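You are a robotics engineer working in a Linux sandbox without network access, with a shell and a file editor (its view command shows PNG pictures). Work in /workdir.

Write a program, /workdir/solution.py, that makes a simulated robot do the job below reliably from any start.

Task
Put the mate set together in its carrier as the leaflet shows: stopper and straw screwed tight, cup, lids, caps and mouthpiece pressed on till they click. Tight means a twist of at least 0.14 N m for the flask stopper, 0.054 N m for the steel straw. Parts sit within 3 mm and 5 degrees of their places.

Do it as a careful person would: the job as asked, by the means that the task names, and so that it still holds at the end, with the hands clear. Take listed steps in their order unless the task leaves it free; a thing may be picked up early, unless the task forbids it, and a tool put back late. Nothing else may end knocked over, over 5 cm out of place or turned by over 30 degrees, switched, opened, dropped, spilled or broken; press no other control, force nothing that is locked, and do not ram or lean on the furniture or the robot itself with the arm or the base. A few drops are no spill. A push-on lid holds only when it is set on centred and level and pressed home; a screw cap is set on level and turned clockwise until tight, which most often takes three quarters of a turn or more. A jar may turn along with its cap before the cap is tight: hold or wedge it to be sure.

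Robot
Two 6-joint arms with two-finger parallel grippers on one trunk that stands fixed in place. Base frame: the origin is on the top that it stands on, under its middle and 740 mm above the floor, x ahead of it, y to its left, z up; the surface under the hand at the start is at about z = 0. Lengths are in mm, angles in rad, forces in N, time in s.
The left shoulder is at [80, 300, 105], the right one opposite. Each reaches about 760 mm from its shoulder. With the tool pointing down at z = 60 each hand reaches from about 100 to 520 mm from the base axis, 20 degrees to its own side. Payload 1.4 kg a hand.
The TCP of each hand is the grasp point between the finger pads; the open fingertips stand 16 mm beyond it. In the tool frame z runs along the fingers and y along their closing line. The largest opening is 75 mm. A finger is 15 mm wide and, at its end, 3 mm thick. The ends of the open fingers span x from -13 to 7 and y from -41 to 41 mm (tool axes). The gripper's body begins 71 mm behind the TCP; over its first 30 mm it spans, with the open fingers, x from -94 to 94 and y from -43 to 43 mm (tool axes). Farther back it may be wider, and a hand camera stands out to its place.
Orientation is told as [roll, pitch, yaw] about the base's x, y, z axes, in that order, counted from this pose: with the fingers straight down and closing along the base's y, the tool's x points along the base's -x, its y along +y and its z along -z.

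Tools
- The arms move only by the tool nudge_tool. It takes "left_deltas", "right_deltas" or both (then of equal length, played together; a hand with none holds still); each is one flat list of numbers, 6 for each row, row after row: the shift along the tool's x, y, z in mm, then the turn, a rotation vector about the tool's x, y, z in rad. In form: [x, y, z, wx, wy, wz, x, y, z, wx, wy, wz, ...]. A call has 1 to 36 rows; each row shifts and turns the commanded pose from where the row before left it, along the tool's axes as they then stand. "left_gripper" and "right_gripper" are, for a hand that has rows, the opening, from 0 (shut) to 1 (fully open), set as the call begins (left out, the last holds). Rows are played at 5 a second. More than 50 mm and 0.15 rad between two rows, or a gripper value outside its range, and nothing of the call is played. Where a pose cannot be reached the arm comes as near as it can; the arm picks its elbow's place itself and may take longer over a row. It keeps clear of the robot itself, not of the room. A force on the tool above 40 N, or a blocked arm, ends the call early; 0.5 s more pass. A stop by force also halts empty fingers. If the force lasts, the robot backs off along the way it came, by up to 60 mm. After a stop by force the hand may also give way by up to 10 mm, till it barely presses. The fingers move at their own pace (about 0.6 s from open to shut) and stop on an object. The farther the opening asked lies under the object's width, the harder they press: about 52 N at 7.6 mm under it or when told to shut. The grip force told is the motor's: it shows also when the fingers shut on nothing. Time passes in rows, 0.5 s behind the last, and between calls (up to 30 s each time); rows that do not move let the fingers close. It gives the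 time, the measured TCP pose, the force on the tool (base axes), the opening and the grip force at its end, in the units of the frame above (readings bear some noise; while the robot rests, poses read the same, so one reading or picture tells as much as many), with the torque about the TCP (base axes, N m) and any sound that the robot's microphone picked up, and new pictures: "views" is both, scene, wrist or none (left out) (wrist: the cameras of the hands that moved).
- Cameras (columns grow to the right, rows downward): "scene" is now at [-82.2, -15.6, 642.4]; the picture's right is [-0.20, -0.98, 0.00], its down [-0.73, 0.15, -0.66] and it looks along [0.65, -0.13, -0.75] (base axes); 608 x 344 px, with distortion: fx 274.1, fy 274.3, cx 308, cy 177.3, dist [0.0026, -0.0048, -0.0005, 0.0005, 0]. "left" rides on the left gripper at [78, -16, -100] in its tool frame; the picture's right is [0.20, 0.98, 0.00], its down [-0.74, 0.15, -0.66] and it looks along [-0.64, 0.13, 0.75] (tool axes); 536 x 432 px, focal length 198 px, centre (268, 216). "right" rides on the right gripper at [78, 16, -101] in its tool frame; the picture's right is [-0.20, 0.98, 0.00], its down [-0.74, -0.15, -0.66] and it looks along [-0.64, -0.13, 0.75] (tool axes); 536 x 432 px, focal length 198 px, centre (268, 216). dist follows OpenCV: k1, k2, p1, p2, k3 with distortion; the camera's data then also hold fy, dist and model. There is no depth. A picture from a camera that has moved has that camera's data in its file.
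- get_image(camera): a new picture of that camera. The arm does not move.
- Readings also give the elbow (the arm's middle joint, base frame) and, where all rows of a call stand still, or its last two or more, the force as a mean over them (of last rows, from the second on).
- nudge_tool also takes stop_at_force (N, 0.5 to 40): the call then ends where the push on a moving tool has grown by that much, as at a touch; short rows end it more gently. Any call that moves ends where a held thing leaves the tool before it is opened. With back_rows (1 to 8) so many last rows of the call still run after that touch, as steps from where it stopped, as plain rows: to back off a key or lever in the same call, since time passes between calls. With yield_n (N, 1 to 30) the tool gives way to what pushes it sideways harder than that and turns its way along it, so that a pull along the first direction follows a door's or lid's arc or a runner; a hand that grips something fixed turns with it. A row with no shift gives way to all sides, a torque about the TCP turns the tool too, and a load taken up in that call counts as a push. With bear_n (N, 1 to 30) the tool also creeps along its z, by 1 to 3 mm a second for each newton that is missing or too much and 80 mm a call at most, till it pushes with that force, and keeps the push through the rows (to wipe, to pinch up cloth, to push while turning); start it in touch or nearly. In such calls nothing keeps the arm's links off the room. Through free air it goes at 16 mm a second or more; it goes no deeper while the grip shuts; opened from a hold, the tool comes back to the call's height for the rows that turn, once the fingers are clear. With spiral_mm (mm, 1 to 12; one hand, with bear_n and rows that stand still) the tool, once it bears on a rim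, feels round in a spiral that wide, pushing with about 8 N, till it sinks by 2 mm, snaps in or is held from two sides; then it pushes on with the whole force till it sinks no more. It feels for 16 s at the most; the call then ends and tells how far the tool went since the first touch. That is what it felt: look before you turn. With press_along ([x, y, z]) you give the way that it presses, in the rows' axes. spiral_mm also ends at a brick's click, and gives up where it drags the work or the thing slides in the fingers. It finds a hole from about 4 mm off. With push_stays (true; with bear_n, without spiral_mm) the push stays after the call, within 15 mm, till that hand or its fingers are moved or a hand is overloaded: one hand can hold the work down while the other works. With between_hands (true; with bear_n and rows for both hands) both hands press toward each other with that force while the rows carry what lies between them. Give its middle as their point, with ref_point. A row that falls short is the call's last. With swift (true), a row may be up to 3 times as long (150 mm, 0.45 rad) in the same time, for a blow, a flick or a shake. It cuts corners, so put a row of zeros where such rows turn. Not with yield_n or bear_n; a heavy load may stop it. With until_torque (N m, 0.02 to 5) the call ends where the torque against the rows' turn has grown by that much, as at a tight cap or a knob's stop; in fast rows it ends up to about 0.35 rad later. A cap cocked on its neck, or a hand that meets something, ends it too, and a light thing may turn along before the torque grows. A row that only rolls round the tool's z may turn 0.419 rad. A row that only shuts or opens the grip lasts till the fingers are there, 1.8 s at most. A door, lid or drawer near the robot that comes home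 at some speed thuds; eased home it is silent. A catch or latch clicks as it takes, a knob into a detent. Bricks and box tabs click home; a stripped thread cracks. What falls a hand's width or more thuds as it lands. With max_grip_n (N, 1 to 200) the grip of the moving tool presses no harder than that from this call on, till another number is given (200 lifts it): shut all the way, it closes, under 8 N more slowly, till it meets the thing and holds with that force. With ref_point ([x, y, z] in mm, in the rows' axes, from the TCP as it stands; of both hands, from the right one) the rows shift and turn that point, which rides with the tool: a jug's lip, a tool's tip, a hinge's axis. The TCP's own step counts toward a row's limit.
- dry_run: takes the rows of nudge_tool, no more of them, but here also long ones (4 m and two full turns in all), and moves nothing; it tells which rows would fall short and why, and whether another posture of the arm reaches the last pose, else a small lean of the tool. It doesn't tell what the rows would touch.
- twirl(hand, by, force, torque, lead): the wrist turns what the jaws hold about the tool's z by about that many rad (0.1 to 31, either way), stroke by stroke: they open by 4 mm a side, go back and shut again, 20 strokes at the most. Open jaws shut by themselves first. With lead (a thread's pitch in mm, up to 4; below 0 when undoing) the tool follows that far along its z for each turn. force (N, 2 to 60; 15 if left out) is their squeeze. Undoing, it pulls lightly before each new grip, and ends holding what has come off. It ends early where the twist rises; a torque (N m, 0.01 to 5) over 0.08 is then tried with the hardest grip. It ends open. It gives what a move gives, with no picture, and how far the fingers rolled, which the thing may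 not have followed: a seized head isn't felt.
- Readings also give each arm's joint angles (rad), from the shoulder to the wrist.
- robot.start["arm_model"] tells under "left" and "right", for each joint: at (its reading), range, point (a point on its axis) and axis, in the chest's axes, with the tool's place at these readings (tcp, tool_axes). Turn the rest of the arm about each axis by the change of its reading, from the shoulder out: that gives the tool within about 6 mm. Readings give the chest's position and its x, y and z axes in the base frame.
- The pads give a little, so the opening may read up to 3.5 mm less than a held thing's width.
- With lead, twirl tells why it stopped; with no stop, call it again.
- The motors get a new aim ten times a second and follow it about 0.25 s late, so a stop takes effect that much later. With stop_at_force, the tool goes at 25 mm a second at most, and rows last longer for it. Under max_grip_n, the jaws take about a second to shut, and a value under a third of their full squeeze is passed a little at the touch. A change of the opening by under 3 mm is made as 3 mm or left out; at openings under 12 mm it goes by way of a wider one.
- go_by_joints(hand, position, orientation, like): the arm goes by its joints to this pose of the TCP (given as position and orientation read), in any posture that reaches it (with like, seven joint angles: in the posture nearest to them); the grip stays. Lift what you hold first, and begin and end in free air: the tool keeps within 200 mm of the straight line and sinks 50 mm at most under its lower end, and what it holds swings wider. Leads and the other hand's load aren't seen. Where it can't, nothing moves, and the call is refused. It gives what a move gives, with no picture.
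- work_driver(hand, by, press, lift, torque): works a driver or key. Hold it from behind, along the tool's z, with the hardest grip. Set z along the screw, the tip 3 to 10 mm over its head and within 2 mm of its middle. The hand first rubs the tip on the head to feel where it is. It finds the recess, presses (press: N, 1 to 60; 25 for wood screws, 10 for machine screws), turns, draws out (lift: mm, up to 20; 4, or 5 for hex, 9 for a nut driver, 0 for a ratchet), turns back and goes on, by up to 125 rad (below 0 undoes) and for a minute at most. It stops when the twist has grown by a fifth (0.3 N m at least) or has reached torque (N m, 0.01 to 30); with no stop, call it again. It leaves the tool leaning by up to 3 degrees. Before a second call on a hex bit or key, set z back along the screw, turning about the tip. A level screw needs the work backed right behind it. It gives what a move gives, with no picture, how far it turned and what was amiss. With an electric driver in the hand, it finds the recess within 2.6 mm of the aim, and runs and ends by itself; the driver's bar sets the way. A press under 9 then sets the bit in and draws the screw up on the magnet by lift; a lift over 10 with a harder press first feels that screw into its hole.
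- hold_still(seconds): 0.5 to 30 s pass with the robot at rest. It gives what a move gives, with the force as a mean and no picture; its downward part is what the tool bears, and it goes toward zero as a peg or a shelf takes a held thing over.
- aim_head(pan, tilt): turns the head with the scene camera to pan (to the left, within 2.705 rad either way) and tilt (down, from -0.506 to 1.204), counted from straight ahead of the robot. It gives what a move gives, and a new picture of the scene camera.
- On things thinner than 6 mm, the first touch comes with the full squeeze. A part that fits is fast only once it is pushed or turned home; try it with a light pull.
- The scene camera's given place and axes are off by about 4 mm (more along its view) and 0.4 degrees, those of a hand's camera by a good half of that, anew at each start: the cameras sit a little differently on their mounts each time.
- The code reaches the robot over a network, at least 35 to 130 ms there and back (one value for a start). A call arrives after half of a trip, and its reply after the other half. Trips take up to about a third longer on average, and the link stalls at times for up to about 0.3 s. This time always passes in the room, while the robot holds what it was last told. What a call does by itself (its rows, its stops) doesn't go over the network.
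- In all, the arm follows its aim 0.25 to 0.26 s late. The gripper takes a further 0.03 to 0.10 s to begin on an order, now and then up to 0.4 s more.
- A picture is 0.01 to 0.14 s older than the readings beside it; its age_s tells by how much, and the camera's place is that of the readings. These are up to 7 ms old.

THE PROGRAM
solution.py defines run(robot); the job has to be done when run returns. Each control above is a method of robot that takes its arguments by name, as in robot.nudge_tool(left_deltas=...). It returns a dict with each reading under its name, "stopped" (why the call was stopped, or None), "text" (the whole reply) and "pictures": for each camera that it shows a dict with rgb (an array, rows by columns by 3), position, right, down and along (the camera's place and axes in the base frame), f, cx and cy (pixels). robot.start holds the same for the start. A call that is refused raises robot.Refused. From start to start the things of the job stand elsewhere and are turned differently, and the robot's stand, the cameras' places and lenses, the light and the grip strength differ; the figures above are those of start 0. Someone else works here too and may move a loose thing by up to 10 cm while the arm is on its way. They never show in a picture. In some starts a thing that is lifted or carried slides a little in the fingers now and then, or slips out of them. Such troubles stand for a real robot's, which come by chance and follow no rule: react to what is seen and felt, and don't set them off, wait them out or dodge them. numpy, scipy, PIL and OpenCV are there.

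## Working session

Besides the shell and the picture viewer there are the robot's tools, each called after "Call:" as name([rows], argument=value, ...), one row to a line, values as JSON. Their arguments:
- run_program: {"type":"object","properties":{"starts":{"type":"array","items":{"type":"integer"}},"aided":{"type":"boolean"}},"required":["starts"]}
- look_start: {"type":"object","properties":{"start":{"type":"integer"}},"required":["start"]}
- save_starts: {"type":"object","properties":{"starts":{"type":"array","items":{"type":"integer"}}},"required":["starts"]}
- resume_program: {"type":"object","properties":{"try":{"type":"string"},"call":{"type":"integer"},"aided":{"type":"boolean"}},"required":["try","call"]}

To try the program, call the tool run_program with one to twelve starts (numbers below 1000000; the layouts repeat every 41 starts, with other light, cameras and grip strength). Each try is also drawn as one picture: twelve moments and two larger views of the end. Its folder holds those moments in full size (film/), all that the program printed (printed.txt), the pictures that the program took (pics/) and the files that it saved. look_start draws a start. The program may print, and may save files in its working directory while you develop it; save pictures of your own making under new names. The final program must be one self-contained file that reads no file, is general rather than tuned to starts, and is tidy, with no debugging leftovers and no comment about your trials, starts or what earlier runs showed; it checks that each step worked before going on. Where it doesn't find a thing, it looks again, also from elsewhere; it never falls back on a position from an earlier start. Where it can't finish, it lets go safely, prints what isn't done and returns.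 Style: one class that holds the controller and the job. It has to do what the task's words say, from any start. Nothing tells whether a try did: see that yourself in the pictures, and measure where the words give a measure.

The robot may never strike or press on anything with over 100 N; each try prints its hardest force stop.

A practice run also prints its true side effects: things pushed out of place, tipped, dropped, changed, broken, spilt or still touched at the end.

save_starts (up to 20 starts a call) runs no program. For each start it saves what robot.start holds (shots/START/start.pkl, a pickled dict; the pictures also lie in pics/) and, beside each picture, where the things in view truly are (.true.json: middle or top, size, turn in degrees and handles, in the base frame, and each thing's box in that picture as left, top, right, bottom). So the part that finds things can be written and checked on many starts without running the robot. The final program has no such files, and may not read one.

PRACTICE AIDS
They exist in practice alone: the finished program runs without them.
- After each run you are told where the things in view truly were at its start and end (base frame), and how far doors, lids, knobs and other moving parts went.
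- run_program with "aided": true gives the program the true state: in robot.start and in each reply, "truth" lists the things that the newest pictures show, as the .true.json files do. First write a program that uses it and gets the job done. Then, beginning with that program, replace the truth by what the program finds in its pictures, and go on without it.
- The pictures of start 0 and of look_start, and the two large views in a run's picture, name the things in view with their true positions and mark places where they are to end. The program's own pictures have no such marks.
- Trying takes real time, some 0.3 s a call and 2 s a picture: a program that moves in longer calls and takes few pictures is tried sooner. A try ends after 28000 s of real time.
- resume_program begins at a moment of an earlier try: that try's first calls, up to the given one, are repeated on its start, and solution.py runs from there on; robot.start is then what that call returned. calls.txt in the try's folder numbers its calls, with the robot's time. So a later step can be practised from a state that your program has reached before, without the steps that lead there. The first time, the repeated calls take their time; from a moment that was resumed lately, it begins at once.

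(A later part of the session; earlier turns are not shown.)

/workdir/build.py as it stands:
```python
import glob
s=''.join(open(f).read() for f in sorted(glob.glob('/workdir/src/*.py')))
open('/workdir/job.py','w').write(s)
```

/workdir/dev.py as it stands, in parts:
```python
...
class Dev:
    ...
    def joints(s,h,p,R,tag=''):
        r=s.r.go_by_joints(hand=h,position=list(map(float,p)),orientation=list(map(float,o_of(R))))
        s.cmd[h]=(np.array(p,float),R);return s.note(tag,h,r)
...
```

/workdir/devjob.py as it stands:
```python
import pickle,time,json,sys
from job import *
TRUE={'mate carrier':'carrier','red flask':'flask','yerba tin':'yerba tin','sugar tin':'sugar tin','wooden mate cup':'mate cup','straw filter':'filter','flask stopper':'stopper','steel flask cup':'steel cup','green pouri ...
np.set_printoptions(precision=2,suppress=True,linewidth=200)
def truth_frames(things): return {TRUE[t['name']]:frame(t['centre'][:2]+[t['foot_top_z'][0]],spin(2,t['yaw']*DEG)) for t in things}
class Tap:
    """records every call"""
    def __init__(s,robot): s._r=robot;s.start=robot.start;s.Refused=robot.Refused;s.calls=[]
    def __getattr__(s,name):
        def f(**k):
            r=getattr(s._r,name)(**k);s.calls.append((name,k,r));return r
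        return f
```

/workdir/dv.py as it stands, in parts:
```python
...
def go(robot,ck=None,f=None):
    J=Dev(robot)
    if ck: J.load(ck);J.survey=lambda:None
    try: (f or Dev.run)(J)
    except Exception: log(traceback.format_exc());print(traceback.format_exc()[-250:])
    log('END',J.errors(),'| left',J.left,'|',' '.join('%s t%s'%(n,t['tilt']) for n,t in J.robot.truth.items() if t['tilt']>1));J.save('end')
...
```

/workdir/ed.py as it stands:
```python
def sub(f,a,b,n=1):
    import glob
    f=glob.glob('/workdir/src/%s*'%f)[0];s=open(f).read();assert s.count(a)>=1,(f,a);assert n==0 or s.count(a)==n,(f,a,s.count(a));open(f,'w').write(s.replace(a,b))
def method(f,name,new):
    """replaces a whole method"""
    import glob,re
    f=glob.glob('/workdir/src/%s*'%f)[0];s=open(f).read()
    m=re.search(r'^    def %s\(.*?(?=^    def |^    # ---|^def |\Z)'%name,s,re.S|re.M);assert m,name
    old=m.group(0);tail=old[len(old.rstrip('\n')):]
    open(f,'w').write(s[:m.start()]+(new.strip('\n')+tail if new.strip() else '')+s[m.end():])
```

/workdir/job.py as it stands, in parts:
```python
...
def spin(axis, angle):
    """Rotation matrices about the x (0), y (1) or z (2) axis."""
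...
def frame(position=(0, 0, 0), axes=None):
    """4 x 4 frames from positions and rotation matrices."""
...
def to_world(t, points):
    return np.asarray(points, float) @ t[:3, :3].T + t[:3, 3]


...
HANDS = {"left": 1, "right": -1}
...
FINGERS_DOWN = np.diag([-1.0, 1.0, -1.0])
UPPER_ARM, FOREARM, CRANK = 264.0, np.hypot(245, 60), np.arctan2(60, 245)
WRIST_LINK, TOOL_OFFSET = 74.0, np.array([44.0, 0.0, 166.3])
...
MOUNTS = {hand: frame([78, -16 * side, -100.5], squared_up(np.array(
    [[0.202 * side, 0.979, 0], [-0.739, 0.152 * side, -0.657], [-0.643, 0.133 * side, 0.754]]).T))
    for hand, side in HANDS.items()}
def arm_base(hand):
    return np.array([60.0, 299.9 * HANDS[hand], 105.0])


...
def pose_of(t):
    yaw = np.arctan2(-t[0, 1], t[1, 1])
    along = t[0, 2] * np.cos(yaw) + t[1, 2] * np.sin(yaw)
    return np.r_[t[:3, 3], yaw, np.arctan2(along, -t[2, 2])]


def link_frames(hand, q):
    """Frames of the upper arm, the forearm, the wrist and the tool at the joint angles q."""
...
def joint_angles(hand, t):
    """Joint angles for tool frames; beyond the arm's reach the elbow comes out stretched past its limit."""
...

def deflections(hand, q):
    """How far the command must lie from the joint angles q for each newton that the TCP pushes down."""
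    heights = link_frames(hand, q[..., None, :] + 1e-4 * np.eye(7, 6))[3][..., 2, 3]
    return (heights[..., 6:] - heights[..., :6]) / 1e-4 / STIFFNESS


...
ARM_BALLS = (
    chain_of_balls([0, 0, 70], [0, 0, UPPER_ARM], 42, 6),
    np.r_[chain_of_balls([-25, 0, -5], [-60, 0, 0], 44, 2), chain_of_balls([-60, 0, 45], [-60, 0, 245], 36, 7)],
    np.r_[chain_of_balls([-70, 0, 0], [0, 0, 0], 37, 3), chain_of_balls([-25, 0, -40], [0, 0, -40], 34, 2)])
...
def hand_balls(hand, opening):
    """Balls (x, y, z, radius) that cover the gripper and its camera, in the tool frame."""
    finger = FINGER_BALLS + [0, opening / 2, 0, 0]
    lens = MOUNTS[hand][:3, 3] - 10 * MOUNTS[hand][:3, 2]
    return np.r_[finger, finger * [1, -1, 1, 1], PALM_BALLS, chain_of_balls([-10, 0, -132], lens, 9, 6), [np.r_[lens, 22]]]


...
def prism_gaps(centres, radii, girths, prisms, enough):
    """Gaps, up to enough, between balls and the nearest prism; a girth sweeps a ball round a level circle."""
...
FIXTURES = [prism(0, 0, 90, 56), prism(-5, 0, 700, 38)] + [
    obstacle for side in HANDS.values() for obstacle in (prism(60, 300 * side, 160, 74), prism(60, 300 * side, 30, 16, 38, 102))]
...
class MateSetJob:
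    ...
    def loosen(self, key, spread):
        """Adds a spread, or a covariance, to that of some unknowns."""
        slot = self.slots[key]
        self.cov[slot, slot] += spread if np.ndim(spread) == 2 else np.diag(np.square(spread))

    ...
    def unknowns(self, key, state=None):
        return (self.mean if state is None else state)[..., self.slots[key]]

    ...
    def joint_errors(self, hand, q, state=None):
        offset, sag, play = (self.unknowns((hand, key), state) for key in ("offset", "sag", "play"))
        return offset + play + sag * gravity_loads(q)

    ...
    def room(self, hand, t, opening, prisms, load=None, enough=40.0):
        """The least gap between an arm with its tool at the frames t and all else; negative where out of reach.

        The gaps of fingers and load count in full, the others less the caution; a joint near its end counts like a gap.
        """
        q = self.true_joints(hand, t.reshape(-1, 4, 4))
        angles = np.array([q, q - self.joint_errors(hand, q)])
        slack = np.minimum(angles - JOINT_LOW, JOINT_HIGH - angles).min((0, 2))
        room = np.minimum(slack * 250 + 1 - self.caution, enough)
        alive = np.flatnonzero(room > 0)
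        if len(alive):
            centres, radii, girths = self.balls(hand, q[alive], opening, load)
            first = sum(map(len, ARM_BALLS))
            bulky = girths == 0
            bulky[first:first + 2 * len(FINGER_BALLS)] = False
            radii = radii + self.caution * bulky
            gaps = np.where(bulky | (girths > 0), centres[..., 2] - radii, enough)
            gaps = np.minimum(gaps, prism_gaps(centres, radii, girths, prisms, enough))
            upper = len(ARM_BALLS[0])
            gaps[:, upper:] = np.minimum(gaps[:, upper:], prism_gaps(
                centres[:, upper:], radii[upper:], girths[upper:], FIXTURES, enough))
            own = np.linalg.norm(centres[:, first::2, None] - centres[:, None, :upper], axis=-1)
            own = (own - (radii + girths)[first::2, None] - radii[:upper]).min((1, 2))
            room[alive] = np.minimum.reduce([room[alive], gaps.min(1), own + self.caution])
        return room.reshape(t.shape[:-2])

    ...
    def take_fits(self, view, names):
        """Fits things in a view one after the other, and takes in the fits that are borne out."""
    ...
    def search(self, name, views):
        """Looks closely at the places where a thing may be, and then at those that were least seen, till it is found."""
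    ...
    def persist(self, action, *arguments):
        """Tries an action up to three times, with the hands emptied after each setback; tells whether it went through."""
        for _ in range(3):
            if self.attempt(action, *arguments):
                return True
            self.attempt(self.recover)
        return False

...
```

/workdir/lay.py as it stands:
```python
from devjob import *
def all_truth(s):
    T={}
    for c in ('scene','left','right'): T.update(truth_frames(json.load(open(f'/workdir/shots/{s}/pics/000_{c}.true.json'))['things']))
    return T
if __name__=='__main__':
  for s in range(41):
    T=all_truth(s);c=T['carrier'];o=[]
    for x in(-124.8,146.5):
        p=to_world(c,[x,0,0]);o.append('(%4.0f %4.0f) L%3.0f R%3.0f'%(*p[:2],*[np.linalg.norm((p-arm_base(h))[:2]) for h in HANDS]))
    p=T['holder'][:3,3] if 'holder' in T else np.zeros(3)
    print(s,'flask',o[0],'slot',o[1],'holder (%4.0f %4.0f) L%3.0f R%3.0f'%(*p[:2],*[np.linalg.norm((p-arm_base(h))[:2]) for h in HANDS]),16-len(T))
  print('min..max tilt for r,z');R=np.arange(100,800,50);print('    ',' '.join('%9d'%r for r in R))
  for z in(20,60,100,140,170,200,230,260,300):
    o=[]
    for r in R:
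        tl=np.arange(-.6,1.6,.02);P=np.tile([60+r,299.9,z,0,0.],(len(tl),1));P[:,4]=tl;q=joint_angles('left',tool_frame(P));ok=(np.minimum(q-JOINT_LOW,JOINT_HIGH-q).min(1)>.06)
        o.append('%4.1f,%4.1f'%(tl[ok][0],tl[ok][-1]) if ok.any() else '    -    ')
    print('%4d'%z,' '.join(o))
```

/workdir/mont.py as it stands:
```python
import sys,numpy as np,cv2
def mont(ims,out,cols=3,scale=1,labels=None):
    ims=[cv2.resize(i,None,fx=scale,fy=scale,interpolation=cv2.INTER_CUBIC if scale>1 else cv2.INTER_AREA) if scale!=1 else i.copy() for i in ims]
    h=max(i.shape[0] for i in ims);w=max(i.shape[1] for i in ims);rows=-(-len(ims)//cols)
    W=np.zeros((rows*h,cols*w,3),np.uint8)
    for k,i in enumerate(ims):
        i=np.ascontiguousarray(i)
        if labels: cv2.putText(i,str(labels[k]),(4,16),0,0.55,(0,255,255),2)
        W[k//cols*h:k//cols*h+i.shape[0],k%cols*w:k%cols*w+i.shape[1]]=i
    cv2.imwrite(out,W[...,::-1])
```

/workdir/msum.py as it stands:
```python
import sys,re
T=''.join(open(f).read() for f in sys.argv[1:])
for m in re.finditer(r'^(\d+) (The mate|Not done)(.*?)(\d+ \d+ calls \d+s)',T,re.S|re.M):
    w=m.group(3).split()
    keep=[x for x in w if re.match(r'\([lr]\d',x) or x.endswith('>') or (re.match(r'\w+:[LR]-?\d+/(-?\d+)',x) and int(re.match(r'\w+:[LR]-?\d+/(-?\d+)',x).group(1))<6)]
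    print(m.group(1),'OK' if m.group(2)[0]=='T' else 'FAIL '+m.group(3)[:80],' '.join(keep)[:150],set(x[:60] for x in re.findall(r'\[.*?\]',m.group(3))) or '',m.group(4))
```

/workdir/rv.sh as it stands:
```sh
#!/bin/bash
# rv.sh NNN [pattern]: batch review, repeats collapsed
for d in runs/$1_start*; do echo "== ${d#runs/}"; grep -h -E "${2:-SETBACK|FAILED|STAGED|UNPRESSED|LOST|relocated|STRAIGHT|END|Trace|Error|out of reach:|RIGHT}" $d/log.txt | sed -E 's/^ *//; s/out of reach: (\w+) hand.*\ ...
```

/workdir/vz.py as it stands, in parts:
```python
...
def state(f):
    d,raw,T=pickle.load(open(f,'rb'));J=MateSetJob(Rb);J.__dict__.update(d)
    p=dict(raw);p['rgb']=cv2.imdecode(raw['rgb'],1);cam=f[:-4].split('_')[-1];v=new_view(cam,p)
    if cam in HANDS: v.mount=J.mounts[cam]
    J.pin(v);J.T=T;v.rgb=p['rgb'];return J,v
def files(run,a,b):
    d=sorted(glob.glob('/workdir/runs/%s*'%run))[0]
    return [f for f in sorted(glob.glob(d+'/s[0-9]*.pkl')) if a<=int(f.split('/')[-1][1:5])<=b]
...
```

```bash
cd /workdir && cat > /tmp/t.py <<'E'
import sys; sys.path.insert(0,'/workdir')
from vz import *
for j in range(6):
  for a in (-12,12):
    J,v=state('runs/038_start110/s0853_left.pkl');J.missed=set()
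    J.mean[J.slots['left','play']][j]+=a*DEG;J.loosen(('left','play'),np.full(6,2.5*DEG))
    F=J.take_fits(v,['leaflet','flask','holder','steel cup','green lid','yellow lid','straw'])
    s=np.mean([f.support for f in F.values()])
    if s>.4: print(j,a,'%.2f'%s,(J.unknowns(('left','play'))/DEG).round(1))
J,v=state('runs/038_start110/s0853_left.pkl')
print([(k,(J.unknowns(('left',k))/(DEG if k!='base' else 1)).round(1)) for k in('offset','sag','play','base')])
for f in files('038_start110',780,900):
    if 'left' in f:
        J,v=state(f);print(f[-13:-9],J.joints['left'].round(1),(J.joint_errors('left',J.joints['left'])/DEG).round(1))
E
python /tmp/t.py | cut -c1-260 | head -40
```

```text
0 12 0.52 [12.8  2.5 -0.3 -1.5  4.3  1.3]
1 -12 0.51 [  0. -12.   0.  -0.  -0.   0.]
1 12 0.47 [ 5.4  3.7 -0.9 -0.2 -2.4 -3. ]
4 -12 0.46 [ 1.7  3.7 -0.6  0.3 -5.7 -5.2]
5 -12 0.46 [ 4.   3.5 -0.9  0.1 -3.6 -3.8]
5 12 0.51 [ 6.6 -3.2  0.2  2.3 -1.1  1.5]
[('offset', array([ 0.7,  0.3,  0.1, -6.4,  0. , -0.6])), ('sag', array([ 0. ,  0.3, -0.5,  0.4,  0. ,  0. ])), ('play', array([ 0.,  0.,  0., -0., -0.,  0.])), ('base', array([-28.5,  -2.7,   2.4]))]
0783 [-0.5  0.3  1.7  0.5  0.2  0.2] [ 0.5  0.3  0.1 -6.4  0.  -0.6]
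0787 [-0.5  0.3  1.7  0.5  0.2  0.2] [ 0.8  0.3  0.1 -6.4  0.  -0.6]
0790 [-0.5  0.4  1.7  0.5  0.2  0.2] [ 0.8  0.3  0.  -6.4  0.  -0.5]
0793 [-0.5  0.4  1.8  0.4  0.2  0.2] [ 0.8  0.3  0.  -6.4 -0.  -0.5]
0797 [-0.5  0.4  1.8  0.4  0.2  0.2] [ 0.9  0.3 -0.1 -6.3 -0.1 -0.4]
0800 [-0.5  0.4  1.7  0.5  0.2  0.2] [ 0.8  0.3 -0.1 -6.3 -0.  -0.5]
0802 [-1.3  0.5  0.7  1.3  0.   0.1] [ 0.7  0.4  0.1 -6.3  0.  -0.6]
0807 [-1.3  0.5  0.8  1.3  0.1  0.1] [ 0.7  0.4  0.2 -6.3  0.  -0.6]
0812 [-1.3  0.4  0.9  1.2  0.1  0.1] [ 0.7  0.4  0.2 -6.3  0.  -0.6]
0820 [-1.3  0.4  1.2  1.   0.   0.1] [ 0.7  0.4  0.1 -6.3 -0.  -0.6]
0830 [-1.3  0.5  0.9  1.2  0.   0.1] [ 0.7  0.4  0.1 -6.3  0.  -0.6]
0853 [-1.2 -1.   1.9  1.3 -0.4 -0.2] [ 0.7 -0.2  0.3 -6.3  0.  -0.6]
0854 [-1.2 -1.   1.9  1.3 -0.4 -0.2] [ 0.7 -0.2  0.3 -6.3  0.  -0.6]
0855 [-1.2 -1.   1.9  1.3 -0.4 -0.2] [ 0.7 -0.2  0.3 -6.3  0.  -0.6]
0864 [-0.7  0.9  0.9  0.7  0.7  0.6] [ 0.7  0.5  0.1 -6.3  0.  -0.6]
0865 [-0.7  0.9  0.9  0.7  0.7  0.6] [ 0.9  0.5  0.1 -6.3 -0.1 -0.5]
0866 [-0.7  0.9  0.9  0.7  0.7  0.6] [ 0.9  0.5  0.1 -6.2 -0.1 -0.5]
```

```bash
cd /workdir && cat > /tmp/t.py <<'E'
import sys; sys.path.insert(0,'/workdir')
from job import *
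import ast
for run,ns in (('038_start111',(592,593,622,623)),('036_start88',(915,)),('034_start60',(630,))):
  for l in open('runs/%s/replies.txt'%run):
    n=int(l.split()[0])
    if n in ns:
        B={}
        for h in HANDS:
            g=lambda k:ast.literal_eval(re.search(h+'_'+k+r' (\[.*?\])',l).group(1))
            t=frame(g('position'),Rotation.from_euler('xyz',g('orientation')).as_matrix()@FINGERS_DOWN);q=joint_angles(h,t)
            groups=ARM_BALLS+(hand_balls(h,50),)
            B[h]=np.concatenate([np.c_[to_world(f,gr[:,:3]),gr[:,3]] for gr,f in zip(groups,link_frames(h,q))]),pose_of(t),q
        R,L=B['right'][0],B['left'][0]
        d=np.linalg.norm(R[:,None,:3]-L[:,:3],axis=-1)-R[:,None,3]-L[:,3]
        own=np.linalg.norm(R[20:,None,:3]-R[:6,:3],axis=-1)-R[20:,None,3]-R[:6,3]
        print(run,n,l.split()[1],B['right'][1].round(1),B['right'][2].round(2),'other %.0f'%d.min(),'own %.0f'%own.min(),'fix',[round(prism_gaps(R[6:,:3],R[6:,3],0,[p],200).min()) for p in FIXTURES[:2]+FIXTURES[4:]],'cam',R[-1,:3].round())
E
python /tmp/t.py; grep -E "^(593|623) " runs/038_start111/replies.txt | cut -c1-80
```

```text
038_start111 592 nudge_tool [ 250.4 -177.3  117.4    1.2    0.7] [ 0.26 -0.51  2.32  0.87 -0.61 -0.74] other 55 own 76 fix [200, 200, 28, 109] cam [ 184. -296.  141.]
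038_start111 593 nudge_tool [ 250.6 -177.5  117.3    1.2    0.7] [ 0.25 -0.51  2.32  0.87 -0.61 -0.74] other 55 own 76 fix [200, 200, 28, 109] cam [ 184. -296.  141.]
038_start111 622 nudge_tool [ 250.4 -177.4  117.2    1.2    0.7] [ 0.25 -0.51  2.32  0.87 -0.61 -0.74] other 59 own 76 fix [200, 200, 28, 109] cam [ 184. -296.  141.]
038_start111 623 nudge_tool [ 250.3 -177.4  117.1    1.2    0.7] [ 0.25 -0.51  2.32  0.87 -0.61 -0.74] other 59 own 76 fix [200, 200, 28, 109] cam [ 184. -296.  141.]
036_start88 915 nudge_tool [  78.3 -779.4  294.2   -1.5    1. ] [-1.54  0.14  1.32  0.63 -0.04 -0.01] other 361 own 233 fix [200, 200, 187, 200] cam [  87. -643.  275.]
034_start60 630 nudge_tool [ 217.3 -124.1  105.     1.1    0.7] [ 0.72 -0.58  2.41  0.68 -0.24 -0.28] other 60 own 61 fix [160, 167, 8, 88] cam [ 141. -235.  137.]
593 nudge_tool {'right_deltas': 3} | stopped None ; t 1420.1 ; left_position [16
623 nudge_tool {'right_deltas': 3} | stopped None ; t 1476.8 ; left_position [37
```

```bash
cd /workdir && grep -n -E "PRESSED|snap|ASSEMBLE|SETBACK|out of reach:" runs/038_start111/log.txt | sed -n '/yellow lid/,/steel cup/p' | cut -c1-110 | head -20; grep -h "PRESSED" runs/03[4-8]_start*/log.txt | grep -v UNP | awk '{print $NF}' | sort -n | uniq -c | awk '{printf "%s:%s ",$2,$1}'; echo; grep "UNPRESSED" runs/03[4-8]_start*/log.txt | cut -c6-100
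```

```text
153:503 ASSEMBLE yellow lid
164:    539 !! {'heard': 'snap'}
165:    544 PRESSED yellow lid push 14
168:544 ASSEMBLE green lid
179:    593 out of reach: right hand out of reach, approached as far as the arm can: row 2 (row 2: the arm wou
185:    623 out of reach: right hand out of reach, approached as far as the arm can: row 1 (row 1: the arm wou
192:    649 !! {'heard': 'snap'}
193:    654 PRESSED green lid push 17
196:654 ASSEMBLE steel cup
9:6 11:12 14:57 15:1 16:2 17:54 18:3 19:1 20:14 22:1 
034_start60/log.txt:    635 UNPRESSED yellow lid push 11
038_start110/log.txt:    769 UNPRESSED steel cup push 3
038_start110/log.txt:    855 UNPRESSED mouthpiece push 17
```

```bash
cd /workdir && cat > /tmp/t.py <<'E'
import sys; sys.path.insert(0,'/workdir')
from job import *
import ast,glob
seen=set()
for d in sorted(glob.glob('runs/0[23]?_start*')):
  try: L=open(d+'/replies.txt').read().splitlines()
  except: continue
  for l in L:
    n=int(l.split()[0])
    for h in HANDS:
        if h+'_deltas' not in l[:120]: continue
        g=lambda k:ast.literal_eval(re.search(h+'_'+k+r' (\[.*?\])',l).group(1))
        t=frame(g('position'),Rotation.from_euler('xyz',g('orientation')).as_matrix()@FINGERS_DOWN);q=joint_angles(h,t)
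        c=(t@MOUNTS[h])[:3,3]-arm_base(h);dist=np.linalg.norm(c);o="robot's body" in l
        key=(d,h,o,round(dist/12))
        if (dist<150 or o) and key not in seen:
            seen.add(key);print(d[5:],n,h[0],'OOR' if o else '   ','d %.0f'%dist,(spin(2,-q[0])@c).round(),q[1:3].round(2))
E
python /tmp/t.py | sort -k4,4 | sort -t'd' -k2 -n | cut -c1-90 | head -40
```

```text
031_start1 196 l     d 87 [ 41. -24. -73.] [-0.17  2.69]
031_start1 198 l     d 91 [ 48. -24. -74.] [-0.19  2.68]
034_start77 89 l     d 96 [ -1. -26.  92.] [-0.95  2.26]
024_start6 611 l     d 98 [89. 41. -5.] [-0.76  2.55]
028_start12 145 r     d 100 [12. 24. 96.] [-0.85  2.24]
028_start36 96 l     d 100 [ -1. -21.  98.] [-0.88  2.24]
036_start86 44 r     d 100 [62. 65. 44.] [-0.58  2.43]
038_start110 237 l     d 100 [ 64. -37.  67.] [-0.83  2.3 ]
025_start9 647 r     d 102 [64. 79. 10.] [-0.48  2.56]
024_start4 361 r     d 104 [64. 66. 47.] [-0.58  2.42]
035_start54 580 r     d 105 [  9.  24. 101.] [-1.01  2.2 ]
028_start19 314 r     d 106 [102.  21.  21.] [-0.93  2.53]
031_start1 184 l     d 106 [99. 36. -6.] [-0.58  2.5 ]
033_start2 321 l     d 107 [ 90. -58.   4.] [-0.68  2.56]
033_start4 144 r     d 107 [ 95. -37.  32.] [-0.62  2.37]
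024_start6 617 l     d 108 [ 88.  42. -46.] [-0.73  2.7 ]
035_start50 587 r     d 108 [69. 79. 26.] [-0.39  2.5 ]
023_start3 41 l     d 109 [108. -16.   5.] [-0.87  2.6 ]
033_start1 87 l     d 109 [106. -18.  21.] [-0.74  2.51]
036_start93 147 r     d 109 [105.  24. -19.] [-1.08  2.76]
034_start60 633 r     d 110 [107.  -1.  24.] [-0.58  2.43]
034_start60 634 r OOR d 110 [107.  -1.  24.] [-0.58  2.43]
035_start78 910 r     d 111 [102.  43.  -9.] [-0.51  2.57]
036_start97 190 r     d 111 [51.  2. 99.] [-0.67  2.19]
023_start0 54 r     d 112 [108.   7.  27.] [-0.47  2.39]
034_start53 180 r     d 112 [ 24.  41. 101.] [-0.82  2.21]
035_start71 155 l     d 112 [ 33. -17. 105.] [-0.77  2.18]
035_start78 184 l     d 112 [ 32. -16. 107.] [-0.78  2.18]
036_start88 676 l     d 112 [ 90. -64.  11.] [-0.81  2.55]
025_start10 178 l     d 113 [78. 54. 61.] [-0.73  2.33]
025_start2 587 l     d 113 [ 96. -60.   1.] [-0.74  2.57]
025_start9 641 r     d 113 [66. 79. 47.] [-0.5   2.43]
028_start12 142 r     d 113 [ 13.  23. 110.] [-0.82  2.18]
028_start34 145 r     d 113 [ 94. -32.  54.] [-0.63  2.32]
033_start0 462 l     d 113 [107. -22.  30.] [-0.45  2.38]
033_start3 340 r     d 113 [109.   2.  29.] [-0.73  2.38]
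034_start60 365 l     d 113 [ 88. -70.   9.] [-0.78  2.57]
036_start96 778 r     d 113 [81. 78.  9.] [-0.46  2.54]
038_start110 229 r     d 113 [100.  46.  27.] [-0.46  2.4 ]
025_start1 294 l     d 114 [110. -29.   4.] [-0.91  2.63]
```

```bash
cd /workdir && python - <<'E'
from ed import *
sub('10','''def deflections(hand, q):''','''def outreach(q):
    """How far the wrist stands from the upright axis of its arm at the joint angles q."""
    return 20 + np.sin(np.cumsum(q[..., 1:4], axis=-1) - [0, CRANK, 0]) @ [UPPER_ARM, FOREARM, WRIST_LINK]


def deflections(hand, q):''')
sub('40','''        The gaps of fingers and load count in full, the others less the caution; a joint near its end counts like a gap.
''','''        The gaps of fingers and load count in full, the others less the caution.  A joint near its end counts like a gap,
        and so does a wrist near the arm's own axis.
''')
sub('40',"room = np.minimum(slack * 250 + 1 - self.caution, enough)","room = np.minimum(np.minimum(slack * 250 + 1, outreach(q) - 30) - self.caution, enough)")
E
python build.py; python - <<'E'
from job import *
q=np.array([[-1.19,-.99,1.88,1.31,-.38,-.19],[.2,.4,1.3,1.3,.1,0]]);print(outreach(q),np.linalg.norm(link_frames('left',q)[2][:,:2,3]-arm_base('left')[:2],axis=1))
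E
python mock.py smoke | cut -c1-120 | tail -2; python mock.py $(seq 0 20) > o1.txt 2>&1 & python mock.py $(seq 21 40) > o2.txt 2>&1; wait; grep -c "put together" o1.txt o2.txt; python msum.py o1.txt o2.txt | grep -E "\{|NOT|Not" | cut -c1-200
```

```text
[ 11.73573208 383.93787118] [ 11.73573208 383.93787118]
    12 identify flask 1 views [(67, 0, 0), (25, 90, 17), (-1, 90, -71)]  

o1.txt:21
o2.txt:20
17 OK mcu:R0/4> (l2.0) (r1.2h) {'[no way to bring the mate cup to its place]'} 273 2643 calls 10s
36 OK (l2.0) (r1.6h) {'[no way to bring the yerba tin to its place]'} 271 2776 calls 10s
```

Call:
run_program(starts=[103,113,114,115,117,120,121,122], aided=true)

```text
start 103: the program ran to its end; ended at 1768 s after 756 calls; force stops 0; side effects: none; picture: runs/039_start103/film.png
truly, at the start (base frame, mm): mate carrier middle [197.0, 21.0, 37.0], turned -104.0 degrees; red flask middle [569.0, 506.0, 93.0], turned 21.0 degrees; yerba tin middle [457.0, 134.0, 50.0], turned 89.0 degrees; sugar tin middle [385.0, -324.0, 39.0], turned -77.0 degrees; wooden mate cup middle [469.0, -37.0, 44.0], turned -115.0 degrees; straw filter middle [304.0, -235.0, 26.0], turned -16.0 degrees; flask stopper middle [429.0, 521.0, 16.0], turned -129.0 degrees; steel flask cup middle [335.0, 300.0, 27.0], turned 20.0 degrees; green pouring lid middle [502.0, 378.0, 21.0], turned 121.0 degrees; green spout cap middle [279.0, 402.0, 9.0], turned 109.0 degrees; yellow pouring lid middle [379.0, 141.0, 21.0], turned 119.0 degrees; yellow spout cap middle [479.0, -347.0, 9.0], turned -167.0 degrees; steel straw middle [373.0, -135.0, 72.0], turned -80.0 degrees; blue mouthpiece middle [381.0, -185.0, 42.0], turned -80.0 degrees; straw holder middle [372.0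, -135.0, 20.0], turned 10.0 degrees; leaflet middle [673.0, 164.0, 133.0], turned -91.0 degrees
truly, at the end (base frame, mm): mate carrier middle [197.0, 21.0, 37.0], turned -104.0 degrees; red flask middle [227.0, 140.0, 107.0], turned -26.0 degrees; yerba tin middle [208.0, 66.0, 64.0], turned 55.0 degrees; sugar tin middle [192.0, -3.0, 53.0], turned -8.0 degrees; wooden mate cup middle [175.0, -69.0, 58.0], turned -84.0 degrees; straw filter middle [162.0, -120.0, 40.0], turned 74.0 degrees; steel flask cup middle [227.0, 140.0, 198.0], turned -23.0 degrees; green pouring lid middle [208.0, 66.0, 128.0], turned 42.0 degrees; green spout cap middle [208.0, 66.0, 145.0], turned 3.0 degrees; yellow pouring lid middle [192.0, -3.0, 106.0], turned 90.0 degrees; yellow spout cap middle [192.0, -3.0, 123.0], turned -94.0 degrees; steel straw middle [162.0, -120.0, 122.0], turned -24.0 degrees; blue mouthpiece middle [162.0, -120.0, 185.0], turned -41.0 degrees
The mate set is put together.

start 113: the program ran to its end; ended at 1792 s after 808 calls; force stops 0; side effects: none; picture: runs/039_start113/film.png
truly, at the start (base frame, mm): mate carrier middle [247.0, 44.0, 37.0], turned -171.0 degrees; red flask middle [289.0, 174.0, 93.0], turned -91.0 degrees; yerba tin middle [647.0, 241.0, 50.0], turned -131.0 degrees; sugar tin middle [390.0, -535.0, 39.0], turned -127.0 degrees; wooden mate cup middle [306.0, -85.0, 44.0], turned 16.0 degrees; straw filter middle [628.0, -372.0, 26.0], turned 26.0 degrees; flask stopper middle [430.0, 216.0, 16.0], turned 16.0 degrees; steel flask cup middle [446.0, -92.0, 27.0], turned -58.0 degrees; green pouring lid middle [456.0, 393.0, 21.0], turned 76.0 degrees; green spout cap middle [491.0,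 180.0, 9.0], turned 146.0 degrees; yellow pouring lid middle [250.0, -338.0, 21.0], turned -98.0 degrees; yellow spout cap middle [312.0, -407.0, 9.0], turned 139.0 degrees; steel straw middle [443.0, -335.0, 72.0], turned -111.0 degrees; blue mouthpiece middle [426.0, -382.0, 42.0], turned -111.0 degrees; straw holder middle [443.0, -335.0, 20.0], turned -21.0 degrees; leaflet middle [659.0, -101.0, 133.0], turned -89.0 degrees
truly, at the end (base frame, mm): mate carrier middle [247.0, 44.0, 37.0], turned -171.0 degrees; red flask middle [371.0, 64.0, 107.0], turned -106.0 degrees; yerba tin middle [293.0, 52.0, 64.0], turned -150.0 degrees; sugar tin middle [223.0, 40.0, 53.0], turned -27.0 degrees; wooden mate cup middle [157.0, 29.0, 58.0], turned 26.0 degrees; straw filter middle [103.0, 21.0, 40.0], turned -172.0 degrees; steel flask cup middle [371.0, 64.0, 198.0], turned -50.0 degrees; green pouring lid middle [293.0, 52.0, 128.0], turned 51.0 degrees; green spout cap middle [293.0, 52.0, 145.0], turned 161.0 degrees; yellow pouring lid middle [223.0, 40.0, 106.0], turned -23.0 degrees; yellow spout cap middle [223.0, 40.0, 123.0], turned -134.0 degrees; steel straw middle [103.0, 21.0, 122.0], turned -15.0 degrees; blue mouthpiece middle [103.0, 21.0, 185.0], turned 6.0 degrees
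The mate set is put together.

start 114: the program ran to its end; ended at 1767 s after 766 calls; force stops 0; side effects: none; picture: runs/039_start114/film.png
truly, at the start (base frame, mm): mate carrier middle [251.0, -238.0, 37.0], turned 99.0 degrees; red flask middle [340.0, 117.0, 93.0], turned 14.0 degrees; yerba tin middle [417.0, -41.0, 50.0], turned -151.0 degrees; sugar tin middle [444.0, -648.0, 39.0], turned -86.0 degrees; wooden mate cup middle [394.0, -285.0, 44.0], turned -176.0 degrees; straw filter middle [213.0, -503.0, 26.0], turned 11.0 degrees; flask stopper middle [481.0, 85.0, 16.0], turned -141.0 degrees; steel flask cup middle [458.0, -176.0, 27.0], turned -23.0 degrees; green pouring lid middle [498.0, 183.0, 21.0], turned 41.0 degrees; green spout cap middle [430.0, 29.0, 9.0], turned 1.0 degrees; yellow pouring lid middle [477.0, -294.0, 21.0], turned 31.0 degrees; yellow spout cap middle [346.0, -494.0, 9.0], turned 64.0 degrees; steel straw middle [447.0, -447.0, 72.0], turned -107.0 degrees; blue mouthpiece middle [433.0, -495.0, 42.0], turned -107.0 degrees; straw holder middle [447.0, -447.0, 20.0], turned -17.0 degrees
truly, at the end (base frame, mm): mate carrier middle [251.0, -238.0, 37.0], turned 99.0 degrees; red flask middle [270.0, -361.0, 107.0], turned 126.0 degrees; yerba tin middle [258.0, -283.0, 64.0], turned 143.0 degrees; sugar tin middle [246.0, -215.0, 53.0], turned -38.0 degrees; wooden mate cup middle [237.0, -148.0, 58.0], turned -95.0 degrees; straw filter middle [229.0, -94.0, 40.0], turned 99.0 degrees; steel flask cup middle [270.0, -361.0, 198.0], turned -57.0 degrees; green pouring lid middle [258.0, -283.0, 128.0], turned -15.0 degrees; green spout cap middle [258.0, -283.0, 145.0], turned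 -70.0 degrees; yellow pouring lid middle [246.0, -215.0, 106.0], turned 92.0 degrees; yellow spout cap middle [246.0, -215.0, 123.0], turned 88.0 degrees; steel straw middle [229.0, -94.0, 122.0], turned -25.0 degrees; blue mouthpiece middle [229.0, -94.0, 185.0], turned -29.0 degrees
The mate set is put together.

start 115: the program ran to its end; ended at 1861 s after 827 calls; force stops 0; side effects: none; picture: runs/039_start115/film.png
truly, at the start (base frame, mm): mate carrier middle [221.0, 7.0, 37.0], turned 85.0 degrees; red flask middle [353.0, -24.0, 93.0], turned 172.0 degrees; yerba tin middle [456.0, 203.0, 50.0], turned 169.0 degrees; sugar tin middle [573.0, -404.0, 39.0], turned -62.0 degrees; wooden mate cup middle [554.0, -567.0, 44.0], turned -159.0 degrees; straw filter middle [342.0, -111.0, 26.0], turned -143.0 degrees; flask stopper middle [371.0, 438.0, 16.0], turned 14.0 degrees; steel flask cup middle [483.0, 42.0, 27.0], turned 123.0 degrees; green pouring lid middle [683.0, 236.0, 21.0], turned 160.0 degrees; green spout cap middle [387.0, 253.0, 9.0], turned -83.0 degrees; yellow pouring lid middle [410.0, -121.0, 21.0], turned -93.0 degrees; yellow spout cap middle [284.0, -362.0, 9.0], turned -51.0 degrees; steel straw middle [405.0, -391.0, 72.0], turned -95.0 degrees; blue mouthpiece middle [400.0, -441.0, 42.0], turned -96.0 degrees; straw holder middle [405.0, -392.0, 20.0], turned -6.0 degrees; leaflet middle [666.0, -45.0, 133.0], turned -91.0 degrees
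truly, at the end (base frame, mm): mate carrier middle [221.0, 7.0, 37.0], turned 85.0 degrees; red flask middle [210.0, -117.0, 107.0], turned 143.0 degrees; yerba tin middle [218.0, -38.0, 64.0], turned 118.0 degrees; sugar tin middle [222.0, 30.0, 53.0], turned 19.0 degrees; wooden mate cup middle [229.0, 100.0, 58.0], turned -78.0 degrees; straw filter middle [233.0, 153.0, 40.0], turned -96.0 degrees; steel flask cup middle [210.0, -117.0, 198.0], turned 85.0 degrees; green pouring lid middle [218.0, -38.0, 128.0], turned 112.0 degrees; green spout cap middle [218.0, -38.0, 145.0], turned -151.0 degrees; yellow pouring lid middle [222.0, 30.0, 106.0], turned -56.0 degrees; yellow spout cap middle [223.0, 30.0, 123.0], turned 29.0 degrees; steel straw middle [233.0, 153.0, 123.0], turned -101.0 degrees; blue mouthpiece middle [233.0, 153.0, 186.0], turned -1.0 degrees
The mate set is put together.

start 117: the program ran to its end; ended at 2384 s after 1094 calls; force stops 0; side effects: none; picture: runs/039_start117/film.png
truly, at the start (base frame, mm): mate carrier middle [321.0, -13.0, 37.0], turned 31.0 degrees; red flask middle [413.0, 225.0, 93.0], turned 90.0 degrees; yerba tin middle [300.0, 249.0, 50.0], turned -60.0 degrees; sugar tin middle [236.0, -317.0, 39.0], turned -27.0 degrees; wooden mate cup middle [639.0, -307.0, 44.0], turned 23.0 degrees; steel flask cup middle [395.0, 325.0, 27.0], turned 65.0 degrees; green spout cap middle [529.0, 377.0, 9.0], turned -4.0 degrees; yellow pouring lid middle [324.0, -450.0, 21.0], turned 110.0 degrees; yellow spout cap middle [569.0, -287.0, 9.0], turned 163.0 degrees; steel straw middle [463.0, -300.0, 72.0], turned -89.0 degrees; blue mouthpiece middle [464.0, -350.0, 42.0], turned -89.0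 degrees; straw holder middle [463.0, -300.0, 20.0], turned 1.0 degrees; leaflet middle [640.0, 15.0, 133.0], turned -95.0 degrees
truly, at the end (base frame, mm): mate carrier middle [321.0, -13.0, 37.0], turned 31.0 degrees; red flask middle [214.0, -77.0, 107.0], turned 35.0 degrees; yerba tin middle [281.0, -36.0, 64.0], turned -70.0 degrees; sugar tin middle [342.0, -1.0, 53.0], turned 80.0 degrees; wooden mate cup middle [401.0, 34.0, 58.0], turned 46.0 degrees; straw filter middle [446.0, 62.0, 40.0], turned 30.0 degrees; steel flask cup middle [214.0, -77.0, 198.0], turned 2.0 degrees; green pouring lid middle [281.0, -36.0, 128.0], turned 131.0 degrees; green spout cap middle [281.0, -36.0, 145.0], turned -116.0 degrees; yellow pouring lid middle [342.0, -1.0, 106.0], turned -152.0 degrees; yellow spout cap middle [342.0, -1.0, 123.0], turned -134.0 degrees; steel straw middle [446.0, 62.0, 122.0], turned -20.0 degrees; blue mouthpiece middle [446.0, 62.0, 185.0], turned -37.0 degrees
The mate set is put together.

start 120: the program ran to its end; ended at 1748 s after 757 calls; force stops 0; side effects: none; picture: runs/039_start120/film.png
truly, at the start (base frame, mm): mate carrier middle [212.0, 12.0, 37.0], turned 100.0 degrees; red flask middle [512.0, 332.0, 93.0], turned 114.0 degrees; yerba tin middle [302.0, 382.0, 50.0], turned -16.0 degrees; sugar tin middle [232.0, -228.0, 39.0], turned -161.0 degrees; wooden mate cup middle [455.0, -506.0, 44.0], turned 174.0 degrees; flask stopper middle [334.0, 277.0, 16.0], turned 49.0 degrees; steel flask cup middle [553.0, 215.0, 27.0], turned -39.0 degrees; green pouring lid middle [423.0, 89.0, 21.0], turned -160.0 degrees; green spout cap middle [378.0, 400.0, 9.0], turned 85.0 degrees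; yellow pouring lid middle [512.0, -91.0, 21.0], turned -78.0 degrees; yellow spout cap middle [413.0, -178.0, 9.0], turned -59.0 degrees; steel straw middle [407.0, -295.0, 72.0], turned -88.0 degrees; blue mouthpiece middle [409.0, -342.0, 42.0], turned -88.0 degrees; straw holder middle [407.0, -292.0, 20.0], turned 2.0 degrees; leaflet middle [664.0, -86.0, 133.0], turned -93.0 degrees
truly, at the end (base frame, mm): mate carrier middle [212.0, 12.0, 37.0], turned 100.0 degrees; red flask middle [232.0, -111.0, 107.0], turned 39.0 degrees; yerba tin middle [220.0, -32.0, 64.0], turned -99.0 degrees; sugar tin middle [207.0, 35.0, 53.0], turned -82.0 degrees; wooden mate cup middle [197.0, 102.0, 58.0], turned -87.0 degrees; straw filter middle [187.0, 155.0, 40.0], turned 100.0 degrees; steel flask cup middle [232.0, -111.0, 198.0], turned -96.0 degrees; green pouring lid middle [220.0, -32.0, 128.0], turned 167.0 degrees; green spout cap middle [220.0, -32.0, 145.0], turned 4.0 degrees; yellow pouring lid middle [207.0, 35.0, 106.0], turned -35.0 degrees; yellow spout cap middle [207.0, 35.0, 123.0], turned -57.0 degrees; steel straw middle [187.0, 155.0, 122.0], turned 9.0 degrees; blue mouthpiece middle [187.0, 155.0, 185.0], turned -5.0 degrees
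The mate set is put together.

start 121: the program ran to its end; ended at 1958 s after 844 calls; force stops 0; side effects: none; picture: runs/039_start121/film.png
truly, at the start (base frame, mm): mate carrier middle [236.0, -34.0, 37.0], turned 89.0 degrees; red flask middle [512.0, 372.0, 93.0], turned -96.0 degrees; yerba tin middle [267.0, 356.0, 50.0], turned 79.0 degrees; sugar tin middle [481.0, -425.0, 39.0], turned 103.0 degrees; wooden mate cup middle [572.0, -426.0, 44.0], turned -99.0 degrees; straw filter middle [395.0, -452.0, 26.0], turned 46.0 degrees; flask stopper middle [342.0, -163.0, 16.0], turned 27.0 degrees; steel flask cup middle [397.0, 70.0, 27.0], turned -176.0 degrees; green pouring lid middle [407.0, 288.0, 21.0], turned -54.0 degrees; green spout cap middle [326.0, -24.0, 9.0], turned 168.0 degrees; yellow pouring lid middle [366.0, -267.0, 21.0], turned -15.0 degrees; yellow spout cap middle [353.0, -358.0, 9.0], turned 177.0 degrees; steel straw middle [305.0, -491.0, 72.0], turned -86.0 degrees; blue mouthpiece middle [308.0, -541.0, 42.0], turned -86.0 degrees; straw holder middle [305.0, -491.0, 20.0], turned 4.0 degrees; leaflet middle [597.0, -146.0, 133.0], turned -93.0 degrees
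truly, at the end (base frame, mm): mate carrier middle [236.0, -35.0, 37.0], turned 89.0 degrees; red flask middle [233.0, -159.0, 107.0], turned -178.0 degrees; yerba tin middle [234.0, -80.0, 64.0], turned -24.0 degrees; sugar tin middle [235.0, -11.0, 53.0], turned 178.0 degrees; wooden mate cup middle [238.0, 58.0, 58.0], turned -77.0 degrees; straw filter middle [238.0, 111.0, 40.0], turned 88.0 degrees; steel flask cup middle [233.0, -159.0, 198.0], turned 165.0 degrees; green pouring lid middle [234.0, -80.0, 128.0], turned -118.0 degrees; green spout cap middle [234.0, -80.0, 145.0], turned -127.0 degrees; yellow pouring lid middle [235.0, -11.0, 106.0], turned 38.0 degrees; yellow spout cap middle [235.0, -11.0, 123.0], turned -113.0 degrees; steel straw middle [238.0, 111.0, 122.0], turned 41.0 degrees; blue mouthpiece middle [238.0, 111.0, 185.0], turned 26.0 degrees
The mate set is put together.

start 122: the program ran to its end; ended at 1836 s after 809 calls; force stops 0; side effects: none; picture: runs/039_start122/film.png
truly, at the start (base frame, mm): mate carrier middle [284.0, -135.0, 37.0], turned -86.0 degrees; red flask middle [454.0, 226.0, 93.0], turned 61.0 degrees; yerba tin middle [273.0, 125.0, 50.0], turned 127.0 degrees; sugar tin middle [550.0, -464.0, 39.0], turned -176.0 degrees; wooden mate cup middle [436.0, -93.0, 44.0], turned -102.0 degrees; straw filter middle [486.0, -464.0, 26.0], turned 169.0 degrees; flask stopper middle [365.0, 232.0, 16.0], turned 138.0 degrees; steel flask cup middle [408.0, 130.0, 27.0], turned -168.0 degrees; green pouring lid middle [376.0, 335.0, 21.0], turned 139.0 degrees; green spout cap middle [442.0, 417.0, 9.0], turned -84.0 degrees; yellow pouring lid middle [453.0, -191.0, 21.0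], turned -102.0 degrees; yellow spout cap middle [427.0, -336.0, 9.0], turned -163.0 degrees; steel straw middle [303.0, -468.0, 72.0], turned -82.0 degrees; blue mouthpiece middle [310.0, -518.0, 42.0], turned -82.0 degrees; straw holder middle [303.0, -468.0, 20.0], turned 8.0 degrees; leaflet middle [667.0, -60.0, 133.0], turned -94.0 degrees
truly, at the end (base frame, mm): mate carrier middle [284.0, -135.0, 37.0], turned -86.0 degrees; red flask middle [276.0, -12.0, 107.0], turned 9.0 degrees; yerba tin middle [282.0, -89.0, 64.0], turned 107.0 degrees; sugar tin middle [286.0, -160.0, 53.0], turned -126.0 degrees; wooden mate cup middle [290.0, -228.0, 58.0], turned -69.0 degrees; straw filter middle [294.0, -281.0, 40.0], turned -87.0 degrees; steel flask cup middle [276.0, -12.0, 198.0], turned 163.0 degrees; green pouring lid middle [282.0, -89.0, 128.0], turned 64.0 degrees; green spout cap middle [282.0, -89.0, 145.0], turned -174.0 degrees; yellow pouring lid middle [286.0, -160.0, 106.0], turned -51.0 degrees; yellow spout cap middle [286.0, -160.0, 123.0], turned -148.0 degrees; steel straw middle [294.0, -281.0, 122.0], turned -21.0 degrees; blue mouthpiece middle [294.0, -281.0, 185.0], turned -34.0 degrees
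The mate set is put together.
```

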